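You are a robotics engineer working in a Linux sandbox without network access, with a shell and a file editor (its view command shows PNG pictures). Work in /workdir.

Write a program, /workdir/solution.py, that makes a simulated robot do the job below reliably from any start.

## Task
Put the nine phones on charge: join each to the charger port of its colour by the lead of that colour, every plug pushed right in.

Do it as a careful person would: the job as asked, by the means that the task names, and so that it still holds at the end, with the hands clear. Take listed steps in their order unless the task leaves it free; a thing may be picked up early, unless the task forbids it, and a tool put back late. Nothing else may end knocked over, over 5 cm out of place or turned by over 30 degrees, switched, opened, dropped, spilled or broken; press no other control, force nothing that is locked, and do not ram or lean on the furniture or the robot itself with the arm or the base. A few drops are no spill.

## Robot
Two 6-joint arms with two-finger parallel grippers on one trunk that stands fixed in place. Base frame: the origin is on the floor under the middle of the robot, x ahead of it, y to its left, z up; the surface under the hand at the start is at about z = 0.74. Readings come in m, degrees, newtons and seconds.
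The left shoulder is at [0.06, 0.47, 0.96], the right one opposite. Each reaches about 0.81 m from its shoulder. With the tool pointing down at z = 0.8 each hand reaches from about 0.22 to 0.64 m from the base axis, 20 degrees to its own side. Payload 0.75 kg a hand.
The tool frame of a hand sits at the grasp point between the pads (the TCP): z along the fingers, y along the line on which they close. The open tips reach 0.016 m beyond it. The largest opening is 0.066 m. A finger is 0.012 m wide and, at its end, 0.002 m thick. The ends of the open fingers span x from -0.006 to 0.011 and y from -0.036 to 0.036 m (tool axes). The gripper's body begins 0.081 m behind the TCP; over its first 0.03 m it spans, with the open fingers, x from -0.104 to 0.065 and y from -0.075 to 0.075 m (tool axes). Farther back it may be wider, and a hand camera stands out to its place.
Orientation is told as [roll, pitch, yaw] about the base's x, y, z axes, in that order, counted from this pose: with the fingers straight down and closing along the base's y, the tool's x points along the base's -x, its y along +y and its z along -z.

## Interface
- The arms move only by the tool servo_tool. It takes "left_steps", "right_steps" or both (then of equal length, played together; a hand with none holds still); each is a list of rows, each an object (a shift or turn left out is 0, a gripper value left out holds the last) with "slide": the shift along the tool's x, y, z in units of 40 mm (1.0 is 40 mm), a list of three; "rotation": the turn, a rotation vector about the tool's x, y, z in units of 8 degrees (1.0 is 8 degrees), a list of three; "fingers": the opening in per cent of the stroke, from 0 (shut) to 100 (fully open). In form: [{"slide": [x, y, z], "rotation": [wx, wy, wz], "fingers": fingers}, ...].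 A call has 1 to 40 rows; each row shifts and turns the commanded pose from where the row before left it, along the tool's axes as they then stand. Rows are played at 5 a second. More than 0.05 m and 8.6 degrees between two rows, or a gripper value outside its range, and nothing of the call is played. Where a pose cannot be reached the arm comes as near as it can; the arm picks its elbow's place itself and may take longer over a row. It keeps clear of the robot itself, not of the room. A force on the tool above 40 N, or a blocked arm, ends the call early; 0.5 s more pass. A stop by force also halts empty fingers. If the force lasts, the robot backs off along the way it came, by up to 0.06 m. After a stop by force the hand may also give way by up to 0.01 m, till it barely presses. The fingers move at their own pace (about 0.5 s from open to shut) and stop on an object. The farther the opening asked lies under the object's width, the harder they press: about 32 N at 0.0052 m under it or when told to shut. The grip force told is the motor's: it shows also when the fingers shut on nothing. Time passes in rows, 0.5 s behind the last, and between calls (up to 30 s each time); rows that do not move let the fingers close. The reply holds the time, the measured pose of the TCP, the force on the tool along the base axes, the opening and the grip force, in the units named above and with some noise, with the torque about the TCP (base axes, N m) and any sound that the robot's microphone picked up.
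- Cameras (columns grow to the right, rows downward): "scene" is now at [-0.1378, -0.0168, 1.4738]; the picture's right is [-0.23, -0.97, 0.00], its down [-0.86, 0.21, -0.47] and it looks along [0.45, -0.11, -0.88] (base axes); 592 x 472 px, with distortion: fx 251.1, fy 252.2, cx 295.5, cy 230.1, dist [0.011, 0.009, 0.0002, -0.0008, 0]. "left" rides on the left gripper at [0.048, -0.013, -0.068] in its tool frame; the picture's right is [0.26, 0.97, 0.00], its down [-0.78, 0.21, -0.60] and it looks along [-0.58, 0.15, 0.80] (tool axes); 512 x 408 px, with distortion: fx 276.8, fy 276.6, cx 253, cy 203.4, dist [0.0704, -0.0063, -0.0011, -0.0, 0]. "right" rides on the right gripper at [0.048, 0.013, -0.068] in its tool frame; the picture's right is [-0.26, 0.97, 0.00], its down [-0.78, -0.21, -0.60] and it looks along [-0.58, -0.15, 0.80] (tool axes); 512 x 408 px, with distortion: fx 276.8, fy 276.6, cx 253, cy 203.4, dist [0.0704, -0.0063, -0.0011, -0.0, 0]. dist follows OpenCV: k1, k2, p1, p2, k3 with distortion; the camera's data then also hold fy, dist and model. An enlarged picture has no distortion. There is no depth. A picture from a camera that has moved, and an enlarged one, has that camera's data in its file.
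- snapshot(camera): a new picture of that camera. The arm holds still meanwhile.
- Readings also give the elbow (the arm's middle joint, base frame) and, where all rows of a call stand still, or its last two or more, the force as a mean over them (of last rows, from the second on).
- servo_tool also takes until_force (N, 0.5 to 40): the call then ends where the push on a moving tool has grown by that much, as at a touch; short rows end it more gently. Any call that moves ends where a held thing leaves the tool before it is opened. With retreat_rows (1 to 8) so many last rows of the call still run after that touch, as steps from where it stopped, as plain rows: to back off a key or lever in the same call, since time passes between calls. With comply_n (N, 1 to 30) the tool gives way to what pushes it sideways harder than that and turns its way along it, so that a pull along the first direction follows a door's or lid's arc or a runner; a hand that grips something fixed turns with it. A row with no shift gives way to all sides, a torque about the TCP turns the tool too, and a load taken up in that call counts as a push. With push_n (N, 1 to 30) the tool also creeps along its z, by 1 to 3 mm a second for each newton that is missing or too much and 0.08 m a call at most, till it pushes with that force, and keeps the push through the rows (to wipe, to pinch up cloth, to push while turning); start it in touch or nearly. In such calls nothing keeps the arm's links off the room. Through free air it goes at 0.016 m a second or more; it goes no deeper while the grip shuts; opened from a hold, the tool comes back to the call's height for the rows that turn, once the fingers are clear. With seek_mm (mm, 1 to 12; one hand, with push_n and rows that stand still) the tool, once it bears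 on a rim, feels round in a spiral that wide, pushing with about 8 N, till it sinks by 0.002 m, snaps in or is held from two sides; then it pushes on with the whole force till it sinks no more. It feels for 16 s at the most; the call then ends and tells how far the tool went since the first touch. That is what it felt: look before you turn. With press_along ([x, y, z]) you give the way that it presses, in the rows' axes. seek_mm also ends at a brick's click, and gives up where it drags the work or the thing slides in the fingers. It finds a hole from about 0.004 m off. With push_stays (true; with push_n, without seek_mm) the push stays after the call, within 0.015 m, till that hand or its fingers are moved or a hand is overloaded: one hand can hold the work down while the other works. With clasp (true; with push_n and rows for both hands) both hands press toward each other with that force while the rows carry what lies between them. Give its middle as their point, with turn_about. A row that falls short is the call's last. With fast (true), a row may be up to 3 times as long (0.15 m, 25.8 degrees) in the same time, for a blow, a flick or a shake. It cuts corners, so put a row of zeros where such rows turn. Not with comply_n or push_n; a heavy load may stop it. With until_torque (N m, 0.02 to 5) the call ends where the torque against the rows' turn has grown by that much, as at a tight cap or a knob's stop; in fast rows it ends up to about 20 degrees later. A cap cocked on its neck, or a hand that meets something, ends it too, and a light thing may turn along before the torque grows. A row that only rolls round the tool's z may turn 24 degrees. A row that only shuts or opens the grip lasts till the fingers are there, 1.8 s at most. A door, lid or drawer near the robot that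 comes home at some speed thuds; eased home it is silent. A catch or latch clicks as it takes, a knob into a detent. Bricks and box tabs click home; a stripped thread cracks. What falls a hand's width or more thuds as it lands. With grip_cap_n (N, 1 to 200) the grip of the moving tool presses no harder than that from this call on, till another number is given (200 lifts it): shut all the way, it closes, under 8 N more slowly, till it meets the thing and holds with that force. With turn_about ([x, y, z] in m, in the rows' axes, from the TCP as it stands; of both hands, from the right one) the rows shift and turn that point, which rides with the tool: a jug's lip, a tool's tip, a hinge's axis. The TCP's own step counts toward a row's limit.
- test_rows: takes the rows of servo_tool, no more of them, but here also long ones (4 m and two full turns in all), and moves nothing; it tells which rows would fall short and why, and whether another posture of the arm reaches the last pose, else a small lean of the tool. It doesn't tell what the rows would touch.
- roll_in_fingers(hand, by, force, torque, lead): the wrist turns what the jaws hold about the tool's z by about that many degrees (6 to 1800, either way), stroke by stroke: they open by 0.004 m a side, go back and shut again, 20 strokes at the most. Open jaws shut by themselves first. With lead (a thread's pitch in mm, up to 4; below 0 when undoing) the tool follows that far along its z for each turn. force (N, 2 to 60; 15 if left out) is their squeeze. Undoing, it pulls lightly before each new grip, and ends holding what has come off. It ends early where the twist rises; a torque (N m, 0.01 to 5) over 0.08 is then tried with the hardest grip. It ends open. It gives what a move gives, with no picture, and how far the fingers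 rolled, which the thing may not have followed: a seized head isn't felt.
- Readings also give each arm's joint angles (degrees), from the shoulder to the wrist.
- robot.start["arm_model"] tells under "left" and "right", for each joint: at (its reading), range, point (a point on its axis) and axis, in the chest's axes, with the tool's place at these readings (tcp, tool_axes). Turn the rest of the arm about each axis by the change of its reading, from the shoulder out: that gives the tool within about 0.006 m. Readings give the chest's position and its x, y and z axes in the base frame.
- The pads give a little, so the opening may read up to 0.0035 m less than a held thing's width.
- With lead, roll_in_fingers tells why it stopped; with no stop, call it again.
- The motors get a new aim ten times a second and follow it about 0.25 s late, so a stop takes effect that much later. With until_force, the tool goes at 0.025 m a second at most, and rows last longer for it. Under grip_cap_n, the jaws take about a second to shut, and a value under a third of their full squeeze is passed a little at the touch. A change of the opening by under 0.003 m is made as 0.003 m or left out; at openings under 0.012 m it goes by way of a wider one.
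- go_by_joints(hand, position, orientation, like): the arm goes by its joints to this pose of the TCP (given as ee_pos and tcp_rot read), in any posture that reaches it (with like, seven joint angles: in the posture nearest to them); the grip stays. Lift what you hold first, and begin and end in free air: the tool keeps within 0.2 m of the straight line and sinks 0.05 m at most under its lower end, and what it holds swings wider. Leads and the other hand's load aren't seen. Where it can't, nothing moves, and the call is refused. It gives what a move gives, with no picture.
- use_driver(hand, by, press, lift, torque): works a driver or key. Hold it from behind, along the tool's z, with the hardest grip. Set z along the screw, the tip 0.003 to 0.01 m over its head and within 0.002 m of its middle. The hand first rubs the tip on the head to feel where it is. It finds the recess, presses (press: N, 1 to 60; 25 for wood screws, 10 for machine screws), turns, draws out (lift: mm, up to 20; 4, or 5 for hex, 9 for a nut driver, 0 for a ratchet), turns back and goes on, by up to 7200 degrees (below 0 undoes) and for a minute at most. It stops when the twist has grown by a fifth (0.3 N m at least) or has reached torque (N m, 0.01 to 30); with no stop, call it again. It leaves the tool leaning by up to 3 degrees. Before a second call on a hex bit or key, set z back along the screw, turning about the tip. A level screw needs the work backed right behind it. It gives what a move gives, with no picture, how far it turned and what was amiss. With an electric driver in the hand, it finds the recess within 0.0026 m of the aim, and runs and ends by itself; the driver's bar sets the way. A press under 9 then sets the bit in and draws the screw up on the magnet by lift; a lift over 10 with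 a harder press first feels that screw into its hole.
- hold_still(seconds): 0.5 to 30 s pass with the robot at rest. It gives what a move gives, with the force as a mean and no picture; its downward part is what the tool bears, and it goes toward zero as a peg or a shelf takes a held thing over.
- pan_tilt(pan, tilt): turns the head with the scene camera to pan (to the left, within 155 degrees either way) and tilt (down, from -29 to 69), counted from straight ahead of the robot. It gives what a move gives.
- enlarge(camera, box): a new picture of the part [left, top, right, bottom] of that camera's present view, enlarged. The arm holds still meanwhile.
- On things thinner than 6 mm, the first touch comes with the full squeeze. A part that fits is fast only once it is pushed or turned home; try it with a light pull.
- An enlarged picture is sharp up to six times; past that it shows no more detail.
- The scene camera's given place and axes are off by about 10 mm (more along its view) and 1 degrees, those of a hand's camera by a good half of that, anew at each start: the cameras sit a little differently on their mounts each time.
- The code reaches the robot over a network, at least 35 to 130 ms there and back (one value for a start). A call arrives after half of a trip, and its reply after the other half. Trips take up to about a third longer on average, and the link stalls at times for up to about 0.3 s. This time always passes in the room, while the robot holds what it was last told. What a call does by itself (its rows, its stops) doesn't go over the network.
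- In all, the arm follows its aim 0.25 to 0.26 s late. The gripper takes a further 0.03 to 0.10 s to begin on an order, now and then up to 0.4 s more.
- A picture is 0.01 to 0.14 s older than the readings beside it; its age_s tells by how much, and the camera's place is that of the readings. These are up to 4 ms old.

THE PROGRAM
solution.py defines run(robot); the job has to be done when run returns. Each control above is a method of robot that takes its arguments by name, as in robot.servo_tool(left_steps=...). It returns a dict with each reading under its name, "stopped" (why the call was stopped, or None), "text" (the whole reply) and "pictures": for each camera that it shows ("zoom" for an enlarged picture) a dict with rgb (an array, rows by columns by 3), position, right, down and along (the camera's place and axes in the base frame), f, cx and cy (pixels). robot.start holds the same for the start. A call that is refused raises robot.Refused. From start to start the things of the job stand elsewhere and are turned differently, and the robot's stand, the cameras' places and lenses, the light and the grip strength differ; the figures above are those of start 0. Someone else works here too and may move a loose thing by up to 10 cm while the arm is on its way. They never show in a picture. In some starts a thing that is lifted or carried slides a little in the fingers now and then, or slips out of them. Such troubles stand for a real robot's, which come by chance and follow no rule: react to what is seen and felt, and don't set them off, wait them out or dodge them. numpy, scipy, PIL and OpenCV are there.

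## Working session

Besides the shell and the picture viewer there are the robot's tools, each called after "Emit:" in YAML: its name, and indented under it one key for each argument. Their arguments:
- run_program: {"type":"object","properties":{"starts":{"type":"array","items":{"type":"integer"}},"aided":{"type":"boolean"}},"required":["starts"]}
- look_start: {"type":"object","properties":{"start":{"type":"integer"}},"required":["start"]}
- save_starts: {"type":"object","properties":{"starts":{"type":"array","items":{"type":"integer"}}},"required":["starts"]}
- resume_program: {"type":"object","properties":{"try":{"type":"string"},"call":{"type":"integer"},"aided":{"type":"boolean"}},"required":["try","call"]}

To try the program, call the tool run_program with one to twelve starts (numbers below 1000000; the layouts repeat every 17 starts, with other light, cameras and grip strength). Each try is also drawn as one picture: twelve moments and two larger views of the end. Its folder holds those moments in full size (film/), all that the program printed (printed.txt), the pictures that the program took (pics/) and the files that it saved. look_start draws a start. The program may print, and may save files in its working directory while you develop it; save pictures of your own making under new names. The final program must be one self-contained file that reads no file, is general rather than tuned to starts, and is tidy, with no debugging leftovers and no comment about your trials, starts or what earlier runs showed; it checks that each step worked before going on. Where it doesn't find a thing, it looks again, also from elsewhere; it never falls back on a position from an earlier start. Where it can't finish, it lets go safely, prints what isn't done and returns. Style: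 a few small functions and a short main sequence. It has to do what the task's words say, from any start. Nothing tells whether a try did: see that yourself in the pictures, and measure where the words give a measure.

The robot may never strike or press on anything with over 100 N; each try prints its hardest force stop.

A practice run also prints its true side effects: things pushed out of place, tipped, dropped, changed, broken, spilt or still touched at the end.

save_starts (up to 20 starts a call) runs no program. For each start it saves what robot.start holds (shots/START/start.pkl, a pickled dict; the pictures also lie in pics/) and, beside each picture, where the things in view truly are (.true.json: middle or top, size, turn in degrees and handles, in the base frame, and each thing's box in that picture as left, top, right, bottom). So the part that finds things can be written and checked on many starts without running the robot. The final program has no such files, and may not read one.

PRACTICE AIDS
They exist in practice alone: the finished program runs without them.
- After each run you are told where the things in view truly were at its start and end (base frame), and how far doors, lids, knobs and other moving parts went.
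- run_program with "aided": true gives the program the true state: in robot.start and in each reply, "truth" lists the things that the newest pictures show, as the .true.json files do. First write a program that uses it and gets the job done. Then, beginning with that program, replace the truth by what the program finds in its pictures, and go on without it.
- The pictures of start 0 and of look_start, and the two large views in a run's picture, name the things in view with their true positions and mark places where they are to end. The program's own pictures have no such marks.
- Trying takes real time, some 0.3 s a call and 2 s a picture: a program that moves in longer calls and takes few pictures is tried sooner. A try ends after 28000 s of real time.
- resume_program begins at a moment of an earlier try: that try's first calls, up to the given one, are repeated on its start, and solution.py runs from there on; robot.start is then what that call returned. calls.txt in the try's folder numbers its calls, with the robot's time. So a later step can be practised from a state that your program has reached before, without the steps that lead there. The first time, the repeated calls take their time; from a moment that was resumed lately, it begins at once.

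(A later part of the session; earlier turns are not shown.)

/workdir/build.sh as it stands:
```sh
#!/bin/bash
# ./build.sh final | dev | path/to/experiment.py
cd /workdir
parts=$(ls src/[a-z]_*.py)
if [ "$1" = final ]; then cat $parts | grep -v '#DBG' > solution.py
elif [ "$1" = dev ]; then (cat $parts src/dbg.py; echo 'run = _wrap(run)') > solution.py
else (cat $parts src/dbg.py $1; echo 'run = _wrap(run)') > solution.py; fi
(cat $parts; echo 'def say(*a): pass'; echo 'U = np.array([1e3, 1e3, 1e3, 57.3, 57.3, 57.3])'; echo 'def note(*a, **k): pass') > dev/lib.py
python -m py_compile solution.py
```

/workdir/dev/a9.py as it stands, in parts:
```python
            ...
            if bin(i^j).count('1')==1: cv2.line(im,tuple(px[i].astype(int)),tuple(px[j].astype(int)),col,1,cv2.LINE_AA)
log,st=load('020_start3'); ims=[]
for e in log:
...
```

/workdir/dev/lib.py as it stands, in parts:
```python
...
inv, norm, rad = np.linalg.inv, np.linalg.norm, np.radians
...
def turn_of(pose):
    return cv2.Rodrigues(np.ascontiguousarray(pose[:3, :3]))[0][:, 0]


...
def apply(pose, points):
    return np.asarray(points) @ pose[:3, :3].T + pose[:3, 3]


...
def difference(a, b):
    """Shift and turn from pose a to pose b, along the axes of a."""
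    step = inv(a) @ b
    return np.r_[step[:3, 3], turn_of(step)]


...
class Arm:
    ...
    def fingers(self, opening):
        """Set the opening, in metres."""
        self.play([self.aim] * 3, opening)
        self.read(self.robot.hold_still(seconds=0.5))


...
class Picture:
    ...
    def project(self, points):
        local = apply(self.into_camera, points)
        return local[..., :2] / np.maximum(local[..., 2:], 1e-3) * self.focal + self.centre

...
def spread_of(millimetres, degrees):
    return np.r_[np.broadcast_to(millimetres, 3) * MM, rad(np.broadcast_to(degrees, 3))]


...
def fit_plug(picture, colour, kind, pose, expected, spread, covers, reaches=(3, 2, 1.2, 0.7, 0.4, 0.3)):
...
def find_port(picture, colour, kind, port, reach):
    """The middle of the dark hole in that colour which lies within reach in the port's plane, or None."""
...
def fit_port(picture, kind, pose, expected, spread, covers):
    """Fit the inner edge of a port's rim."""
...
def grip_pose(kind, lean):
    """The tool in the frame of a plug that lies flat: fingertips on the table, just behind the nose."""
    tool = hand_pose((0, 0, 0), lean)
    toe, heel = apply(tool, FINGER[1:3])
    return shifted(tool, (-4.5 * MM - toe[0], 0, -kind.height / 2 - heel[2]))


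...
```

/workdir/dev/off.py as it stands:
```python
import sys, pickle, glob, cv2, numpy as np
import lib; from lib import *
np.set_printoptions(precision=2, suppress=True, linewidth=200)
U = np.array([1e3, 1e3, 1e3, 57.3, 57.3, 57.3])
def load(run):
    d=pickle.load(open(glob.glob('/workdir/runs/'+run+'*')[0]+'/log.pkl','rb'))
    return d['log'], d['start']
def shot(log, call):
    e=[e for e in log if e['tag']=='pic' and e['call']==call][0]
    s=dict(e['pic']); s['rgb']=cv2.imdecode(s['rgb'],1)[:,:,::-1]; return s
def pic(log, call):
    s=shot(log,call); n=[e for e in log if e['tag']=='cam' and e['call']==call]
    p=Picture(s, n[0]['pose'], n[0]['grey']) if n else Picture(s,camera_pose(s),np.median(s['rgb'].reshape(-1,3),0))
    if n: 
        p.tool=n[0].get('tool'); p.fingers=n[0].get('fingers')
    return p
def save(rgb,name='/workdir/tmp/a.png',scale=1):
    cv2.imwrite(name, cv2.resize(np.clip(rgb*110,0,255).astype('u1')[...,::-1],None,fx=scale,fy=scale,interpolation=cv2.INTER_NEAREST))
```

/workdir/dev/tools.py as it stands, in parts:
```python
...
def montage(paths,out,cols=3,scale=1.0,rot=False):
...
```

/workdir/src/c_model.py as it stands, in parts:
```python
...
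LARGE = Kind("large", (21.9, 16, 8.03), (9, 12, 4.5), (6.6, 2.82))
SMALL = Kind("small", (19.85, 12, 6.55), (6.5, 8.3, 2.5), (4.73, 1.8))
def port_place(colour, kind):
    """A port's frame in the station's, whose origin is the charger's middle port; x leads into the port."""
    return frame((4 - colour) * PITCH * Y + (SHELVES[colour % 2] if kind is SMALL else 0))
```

View /workdir/tmp/a.png

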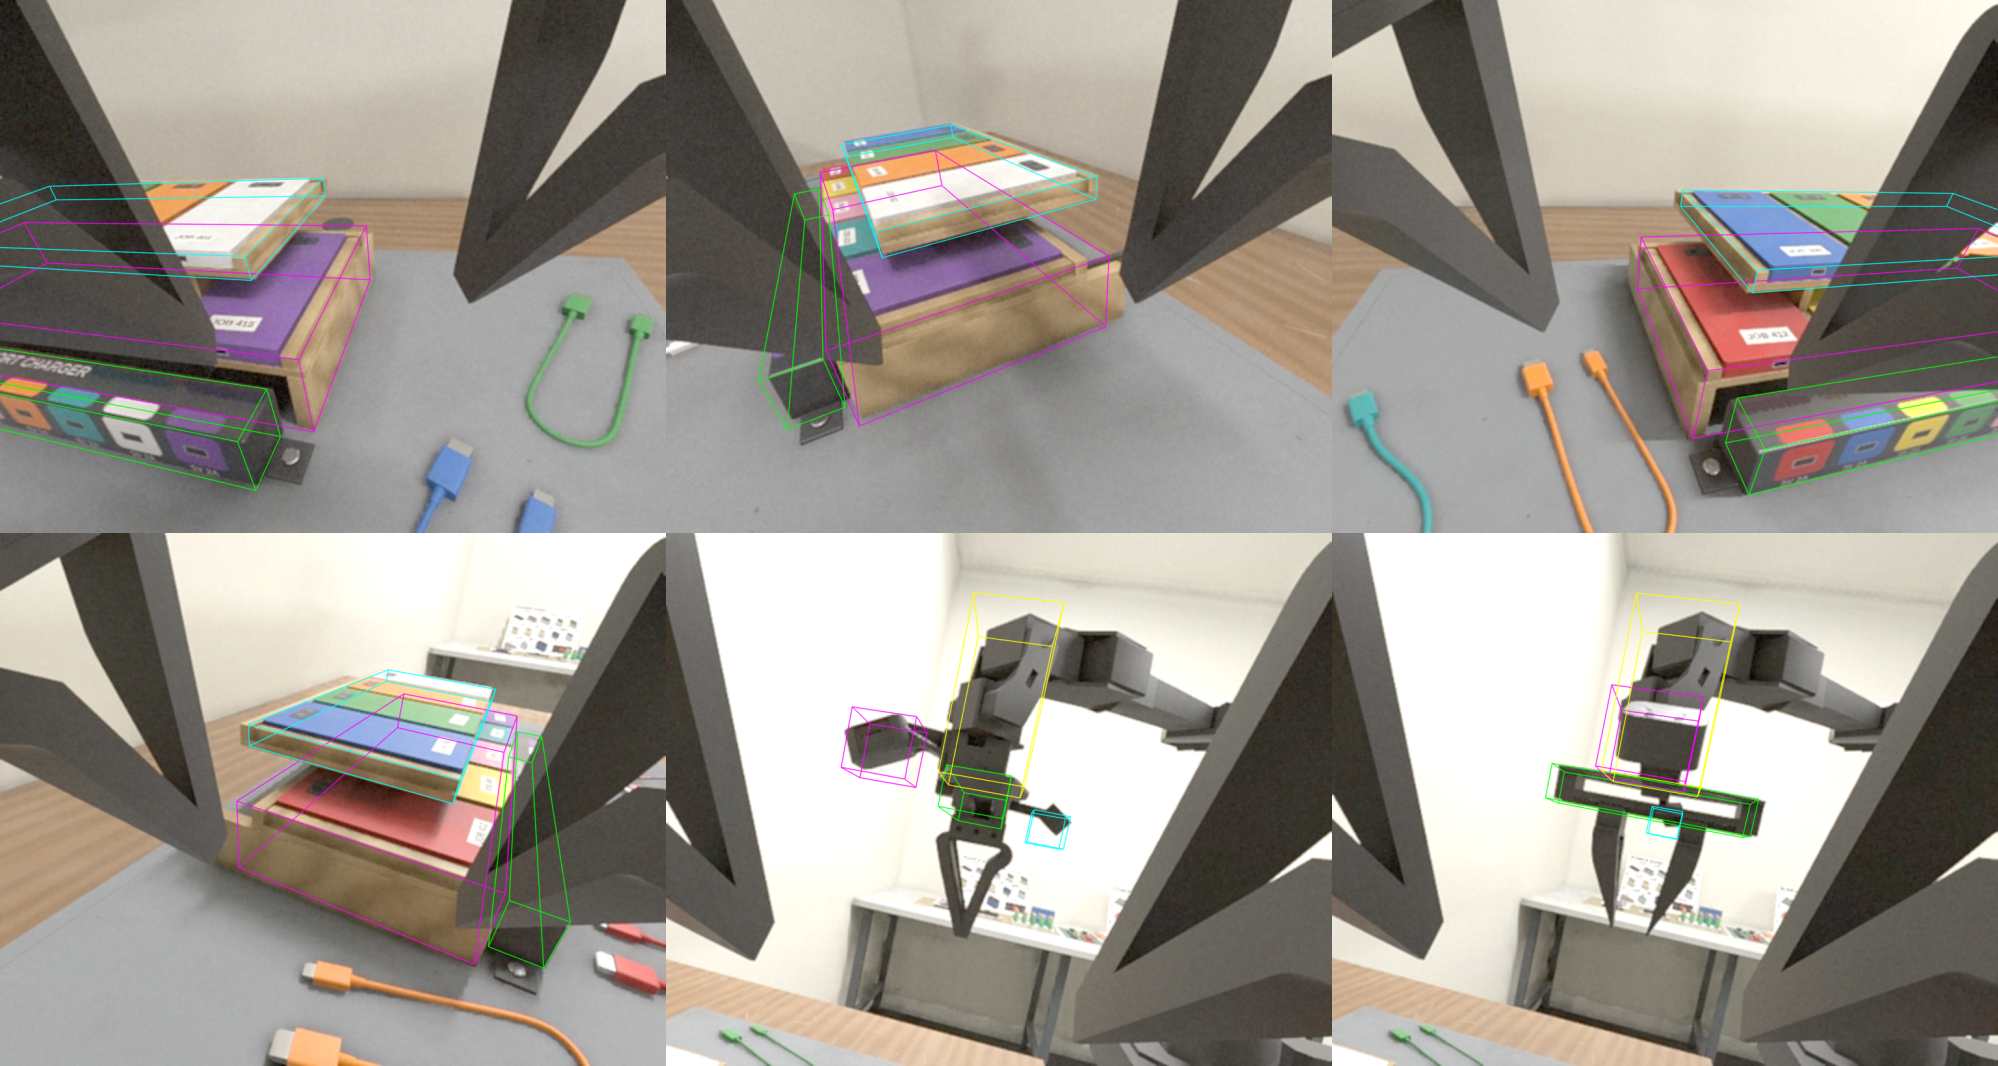

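```bash
cd /workdir
./build.sh dev/e12.py; cd dev; cat > a10.py <<'EOF'
from off import *
def replay(run,kind,first,looks,home,colour=0):
    log,st=load(run); p=pic(log,first); side='left'
    S=[e['pose'] for e in log if e['tag']=='station'][-1]; port=S@port_place(colour,kind)
    exp=p.tool@inv(grip_pose(kind,30))
    plug,sh=fit_plug(p,colour,kind,exp,exp,spread_of((4,.5,4),(1.5,10,1.5)),p.fingers[:1]); held=inv(p.tool)@plug
    print(run,kind.name,'held',round(sh,2),difference(exp,plug)*U)
    H=pic(log,home).tool
    for c in looks:
        p=pic(log,c); exp=p.tool@held
        plug,sh=fit_plug(p,colour,kind,exp,exp,spread_of((4,.5,4),(1.5,10,1.5)),p.fingers[:1],(.5,.4,.3))
        m=find_port(p,colour,kind,port,.005) if c==looks[0] else None; b=port.copy()
        if m is not None: b[:3,3]=m
        port,s2=fit_port(p,kind,b,b,spread_of(8,(1.5,.4,.4)),p.fingers+[apply(exp,kind.body),apply(exp,kind.metal)])
        print('   ',c,'plug',round(sh,2),difference(exp,plug)*U,'port',round(s2,2),'home err',apply(inv(port)@H@held,kind.nose*X)*1e3-[kind.nose*1e3,0,0])
replay('020_start1',LARGE,132,[135,138,141],158)
replay('020_start1',SMALL,177,[180,183,186],199)
replay('020_start3',LARGE,155,[158,161,164],181)
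replay('020_start3',SMALL,201,[204,207,210],217)
EOF
python a10.py
```

```text
020_start1 large held 0.92 [ 1.33 -0.26  0.04 -0.   -1.92 -0.14]
    135 plug 0.96 [ 0.3   0.03 -0.05 -0.07 -0.18  0.16] port 0.93 home err [ 1.97  0.16 -0.04]
    138 plug 0.98 [ 0.25 -0.03 -0.02 -0.15 -0.16 -0.04] port 0.92 home err [0.51 0.22 0.5 ]
    141 plug 0.95 [ 0.2  -0.03  0.01 -0.12 -0.1  -0.  ] port 1.0 home err [0.43 0.19 0.76]
020_start1 small held 0.86 [ 0.9  -0.18 -0.48  0.04  1.06  0.06]
    180 plug 0.56 [ 0.16 -0.01 -0.05  0.09 -0.55  0.05] port 1.0 home err [ 3.   -0.31 -0.13]
    183 plug 0.81 [-0.08 -0.04  0.02  0.02  0.14 -0.01] port 1.0 home err [ 2.55 -0.53 -0.16]
    186 plug 0.83 [-0.15 -0.07  0.07 -0.08  0.16 -0.11] port 1.0 home err [ 2.55 -0.36 -0.09]
020_start3 large held 0.93 [ 0.88 -0.17 -0.25 -0.46 -2.2  -0.24]
    158 plug 0.96 [ 0.26  0.02 -0.12 -0.11 -0.14  0.08] port 0.96 home err [0.94 0.04 2.7 ]
    161 plug 0.97 [ 0.21 -0.05 -0.08 -0.24 -0.12 -0.11] port 0.89 home err [0.85 0.13 2.56]
    164 plug 0.98 [ 0.12 -0.05 -0.02 -0.19 -0.   -0.05] port 1.0 home err [0.21 0.09 2.76]
020_start3 small held 0.85 [ 1.53 -0.17 -0.22 -0.45  0.68 -0.19]
    204 plug 0.57 [ 0.67  0.08 -0.34 -0.04 -1.11 -0.17] port 1.0 home err [-4.29  0.03 -3.44]
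    207 plug 0.81 [-0.03  0.    0.03 -0.15 -0.06  0.  ] port 1.0 home err [-4.13  0.01 -3.79]
    210 plug 0.81 [-0.14 -0.02  0.1  -0.21  0.01 -0.  ] port 1.0 home err [-4.18  0.32 -3.78]
```

```bash
cd /workdir/dev; cat >> off.py <<'EOF'
FITS=[]
def _note(tag,**k):
    if tag=='fit': FITS.append(k)
lib.note=_note
def draw(p,fits,scale=2,gain=150,covers=()):
    im=cv2.resize(np.clip(np.maximum(p.rgb[...,::-1],0)**.7*gain,0,255).astype('u1'),None,fx=scale,fy=scale,interpolation=cv2.INTER_CUBIC)
    T=lambda u: tuple((((u+.5)*scale-.5)*16).astype(int))
    for c in covers: cv2.polylines(im,[cv2.convexHull((p.project(c)*scale).astype('i4'))],True,(255,255,0),1)
    for f in fits:
        for u,v in zip(f['px'],f['found']):
            cv2.circle(im,T(u),18,(0,255,0),-1,cv2.LINE_AA,4); cv2.line(im,T(u),T(u+(v-u)*8),(255,0,255),1,cv2.LINE_AA,4)
    return im[::-1,::-1].copy()
EOF
python - <<'EOF'
from off import *
from tools import montage
ims=[]
for run,kind,c in (('020_start1',LARGE,132),('020_start3',LARGE,155),('020_start3',SMALL,201),('020_start3',SMALL,210)):
    log,st=load(run); p=pic(log,c); exp=p.tool@inv(grip_pose(kind,30))
    plug,sh=fit_plug(p,0,kind,exp,exp,spread_of((4,.5,4),(1.5,10,1.5)),p.fingers[:1])
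    print(sh,difference(exp,plug)*U)
    ims.append(draw(p,FITS[-1:],covers=p.fingers[:1]+[apply(plug,kind.metal)]))
montage(ims,'../tmp/a.png',2,.9)
EOF
```

```text
0.9247311827956989 [ 1.33 -0.26  0.04 -0.   -1.92 -0.14]
0.9285714285714286 [ 0.88 -0.17 -0.25 -0.46 -2.2  -0.24]
0.8472222222222222 [ 1.53 -0.17 -0.22 -0.45  0.68 -0.19]
0.7945205479452054 [ 1.37 -0.17 -0.11 -0.45  0.75 -0.14]
```

View /workdir/tmp/a.png

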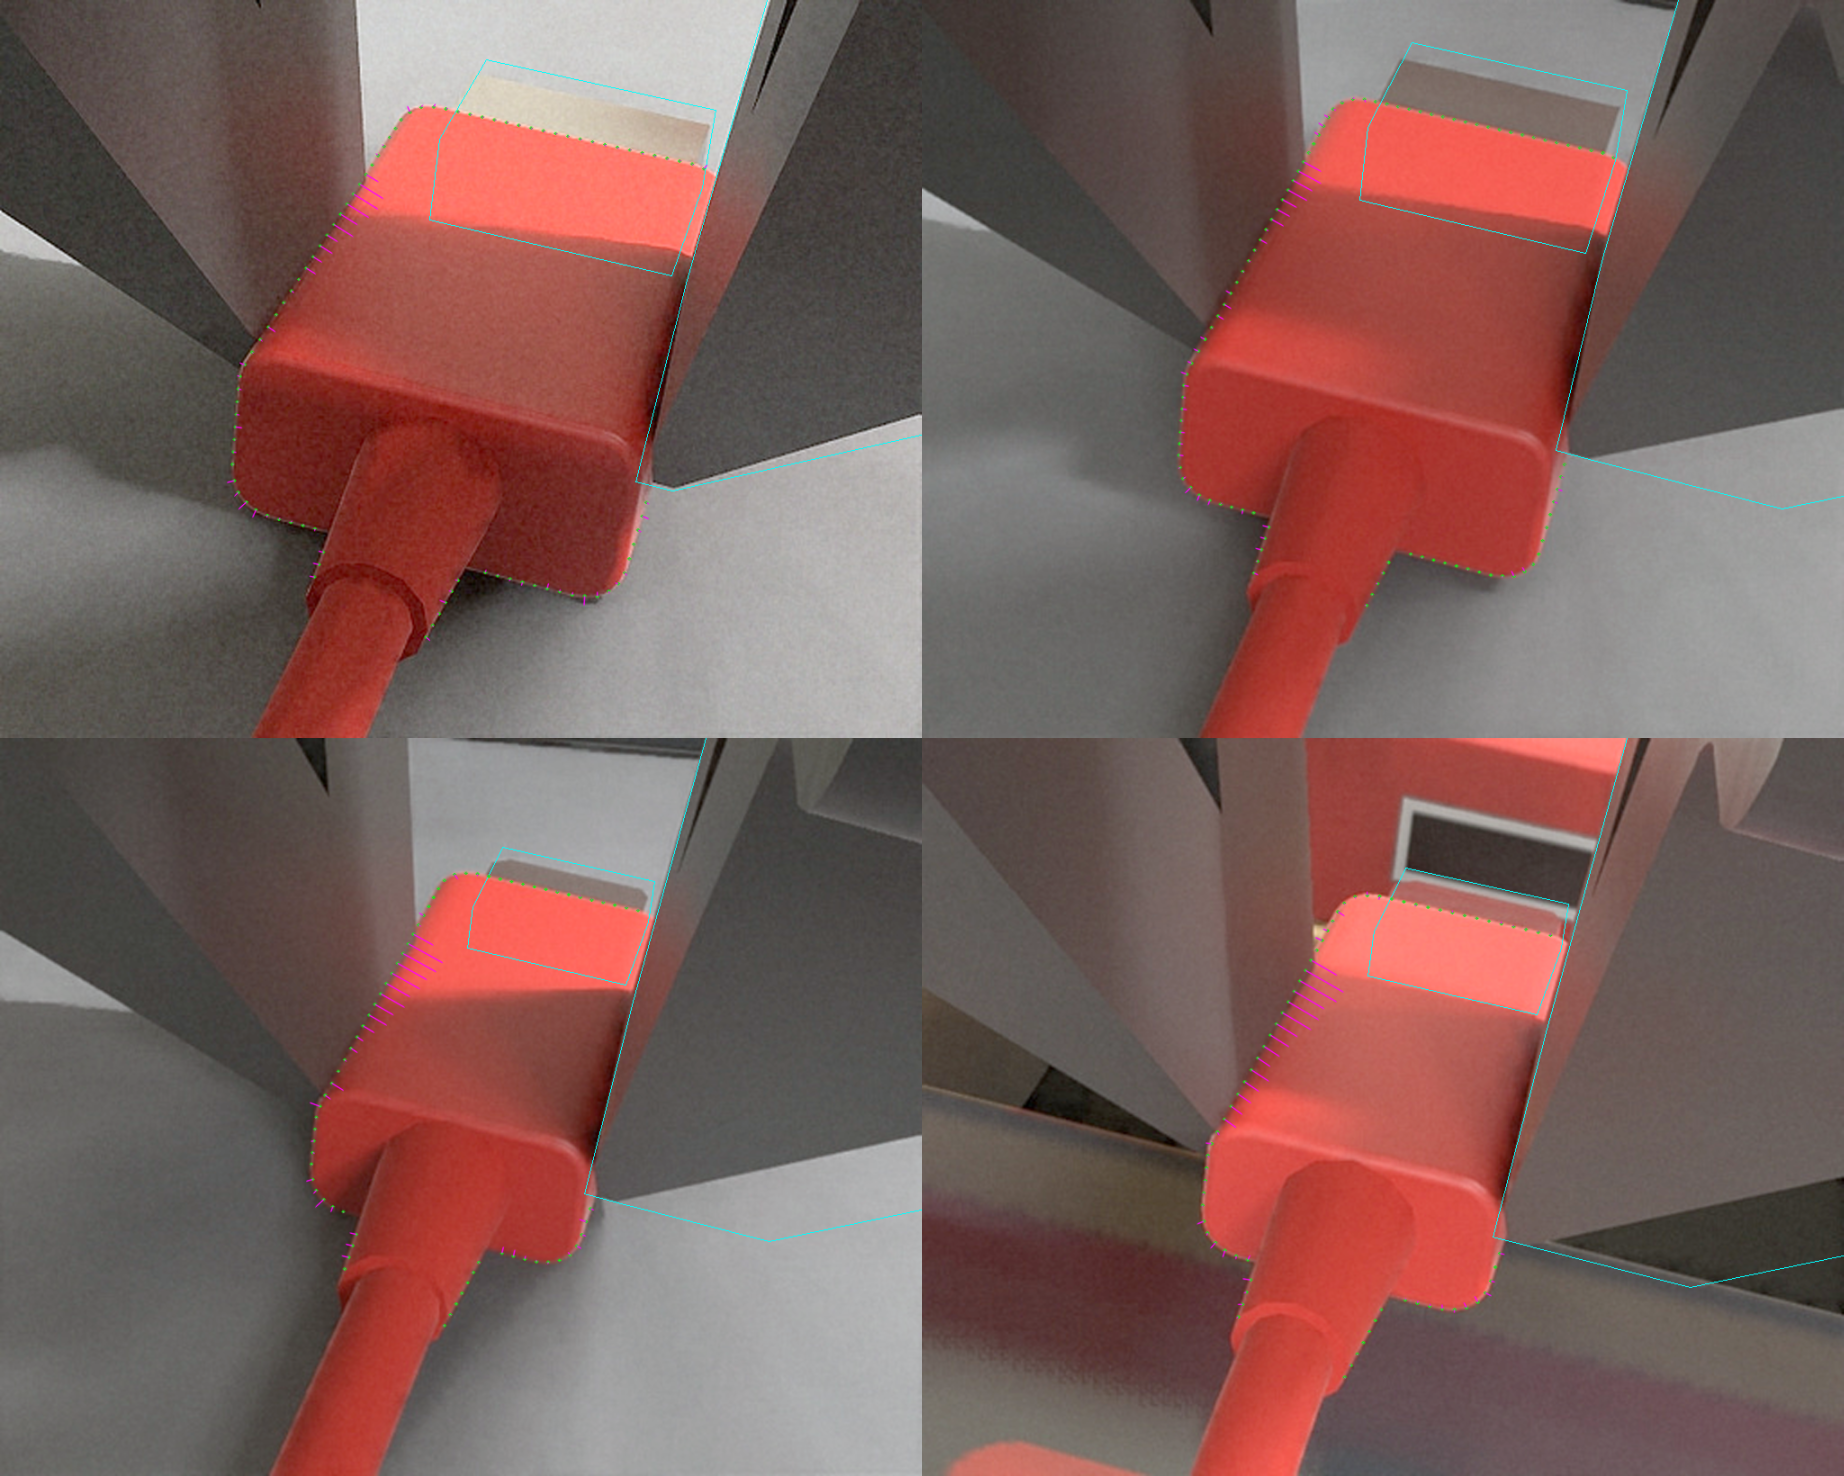

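```bash
cd /workdir/dev; grep -e held -e press -e relaxed ../runs/020_start3/log.txt | sed -n 14,21p; python - <<'EOF'
from off import *
from tools import montage
ims=[]
for run,kind,c0,c in (('020_start1',LARGE,158,162),('020_start1',SMALL,199,203),('020_start3',LARGE,181,185)):
    log,st=load(run); p=pic(log,c0); exp=p.tool@inv(grip_pose(kind,30))
    plug,sh=fit_plug(p,0,kind,exp,exp,spread_of((4,.5,4),(1.5,10,1.5)),p.fingers[:1]); print(sh,np.r_[plug[:3,3],turn_of(plug)]*U)
    ims.append(draw(p,FITS[-1:],1))
    p=pic(log,c); plug,sh=fit_plug(p,0,kind,plug,plug,spread_of(2,5),p.fingers); print(sh,np.r_[plug[:3,3],turn_of(plug)]*U)
    ims.append(draw(p,FITS[-1:],1))
montage(ims,'../tmp/a.png',3,1.2)
EOF
```

```text
175    held 0.91 [ 0.02  0.   -0.02 -0.   -0.   -0.  ] 0.0149
176    press 17 [ 5.45 -0.32 -1.14] [-21.2, 4.9, 0.4] 
177    held 0.94 [-0.   -0.   -0.   -0.01  0.01  0.  ] 0.0149
178    press 20 [9.67 0.22 0.43] [-16.0, 3.1, -2.9] snap
179    held 0.87 [-0.39  0.03 -1.15 -0.02  3.85  0.14] 0.0149
180    relaxed [ 9.54  0.57 -0.96] [1.4, 0.8, -3.6] snap
181    held 0.85 [-0.05  0.   -0.1  -0.    0.39  0.02] 0.0149
201    held 0.68 [ 1.35 -0.19 -0.36 -0.26 -0.81 -0.35] 0.0108
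0.9247311827956989 [483.49 221.59 759.91  -0.15  -0.82   1.22]
1.0 [483.39 221.44 759.4   -0.22  -0.88   1.47]
0.8309859154929577 [525.1  220.97 794.92   0.52   1.62   2.89]
0.9821428571428571 [524.23 221.53 793.15   0.64   0.82   2.02]
0.8913043478260869 [480.34 197.9  760.68   0.03   3.25  -0.99]
1.0 [480.73 197.83 760.01   0.02   2.73  -0.65]
```

View /workdir/tmp/a.png

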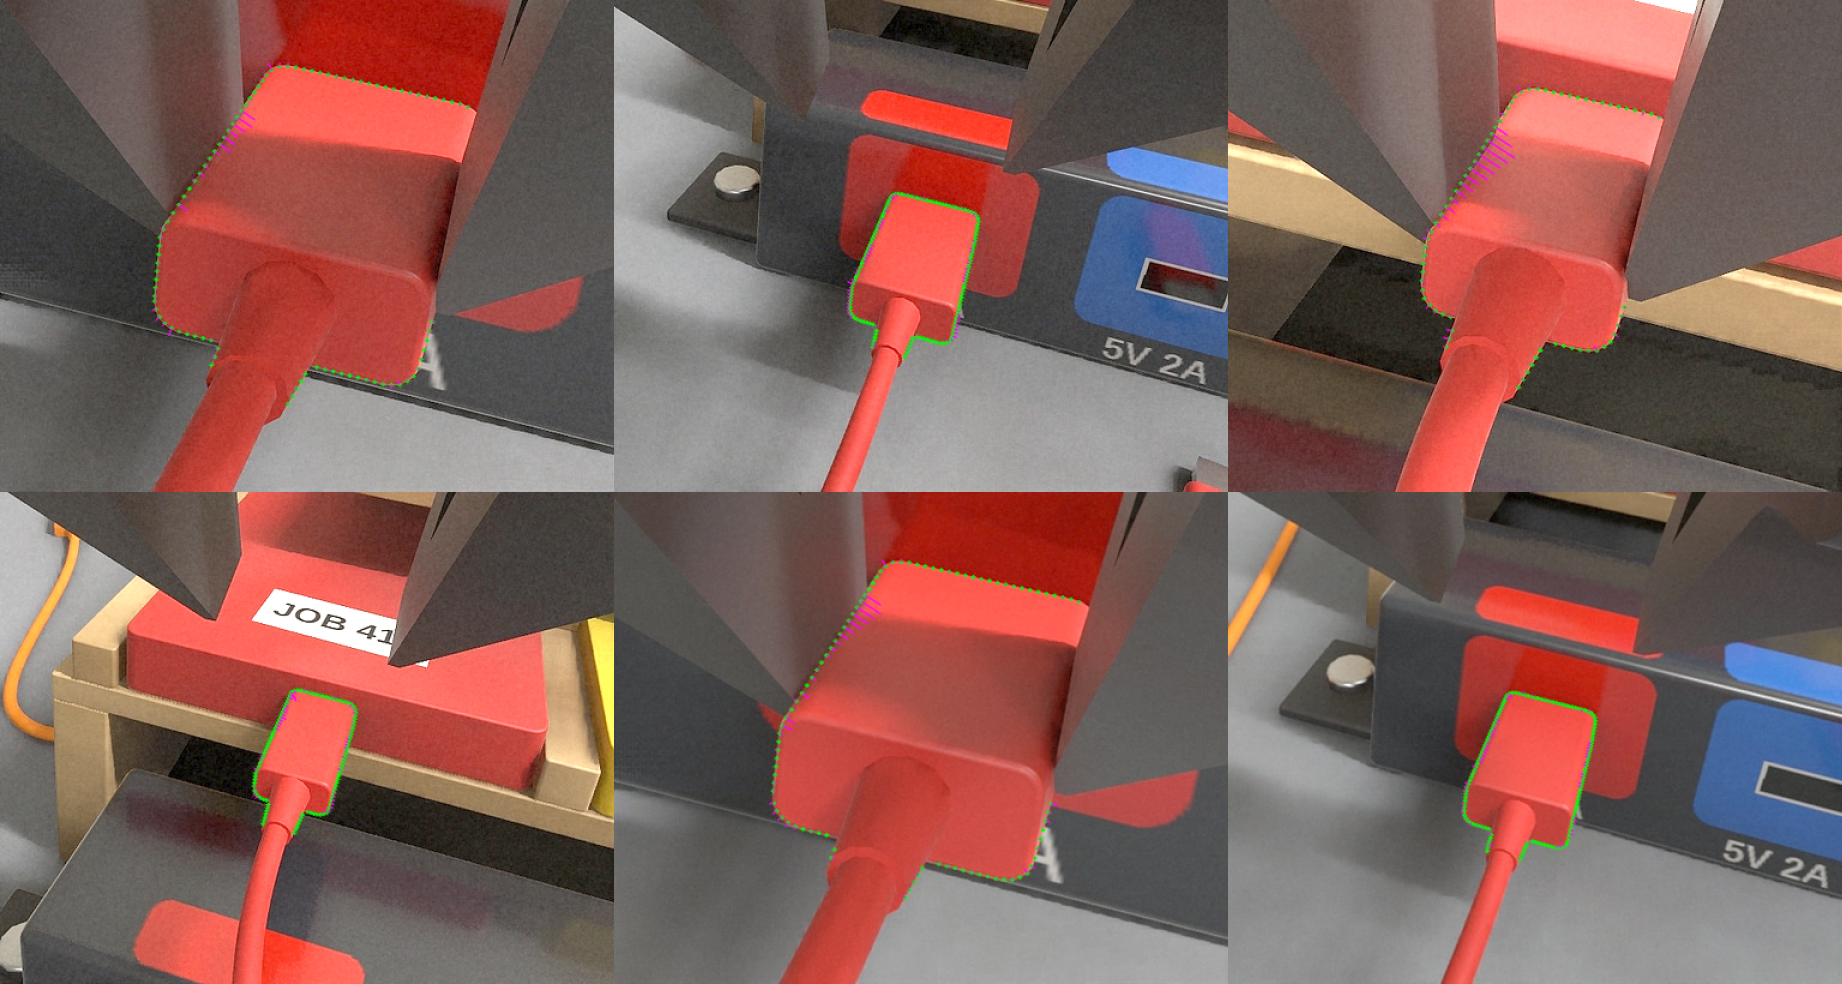

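```bash
cd /workdir; cat build.sh; wc -l src/*.py; ls runs dev
```

```text
#!/bin/bash
# ./build.sh final | dev | path/to/experiment.py
cd /workdir
parts=$(ls src/[a-z]_*.py)
if [ "$1" = final ]; then cat $parts | grep -v '#DBG' > solution.py
elif [ "$1" = dev ]; then (cat $parts src/dbg.py; echo 'run = _wrap(run)') > solution.py
else (cat $parts src/dbg.py $1; echo 'run = _wrap(run)') > solution.py; fi
(cat $parts; echo 'def say(*a): pass'; echo 'U = np.array([1e3, 1e3, 1e3, 57.3, 57.3, 57.3])'; echo 'def note(*a, **k): pass') > dev/lib.py
python -m py_compile solution.py
   72 src/a_geom.py
  195 src/b_arm.py
   47 src/c_model.py
  311 src/d_vision.py
   38 src/dbg.py
  205 src/e_hand.py
   28 src/f_scene.py
  896 total
dev:
a1.py
a10.py
a2.py
a3.py
a4.py
a5.py
a6.py
a7.py
a8.py
a9.py
base.py
dims.py
e1.py
e10.py
e11.py
e12.py
e2.py
e3.py
e4.py
e5.py
e6.py
e7.py
e8.py
e9.py
kin.py
lib.py
off.py
ortho.py
sfm.py
sfm2.py
show.py
tools.py
track0.py

runs:
002_start0
003_start0
004_start0
005_start0
005_start1
005_start2
005_start3
005_start4
005_start5
005_start6
005_start7
005_start8
006_start10
006_start11
006_start12
006_start13
006_start14
006_start15
006_start16
006_start9
007_start0
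007_start17
008_start0
009_start34
010_start34
011_start34
012_start0
012_start17
013_start17
014_start17
015_start17
016_start0
017_start0
018_start0
018_start1
019_start1
019_start2
019_start3
019_start5
020_start1
020_start2
020_start3
```

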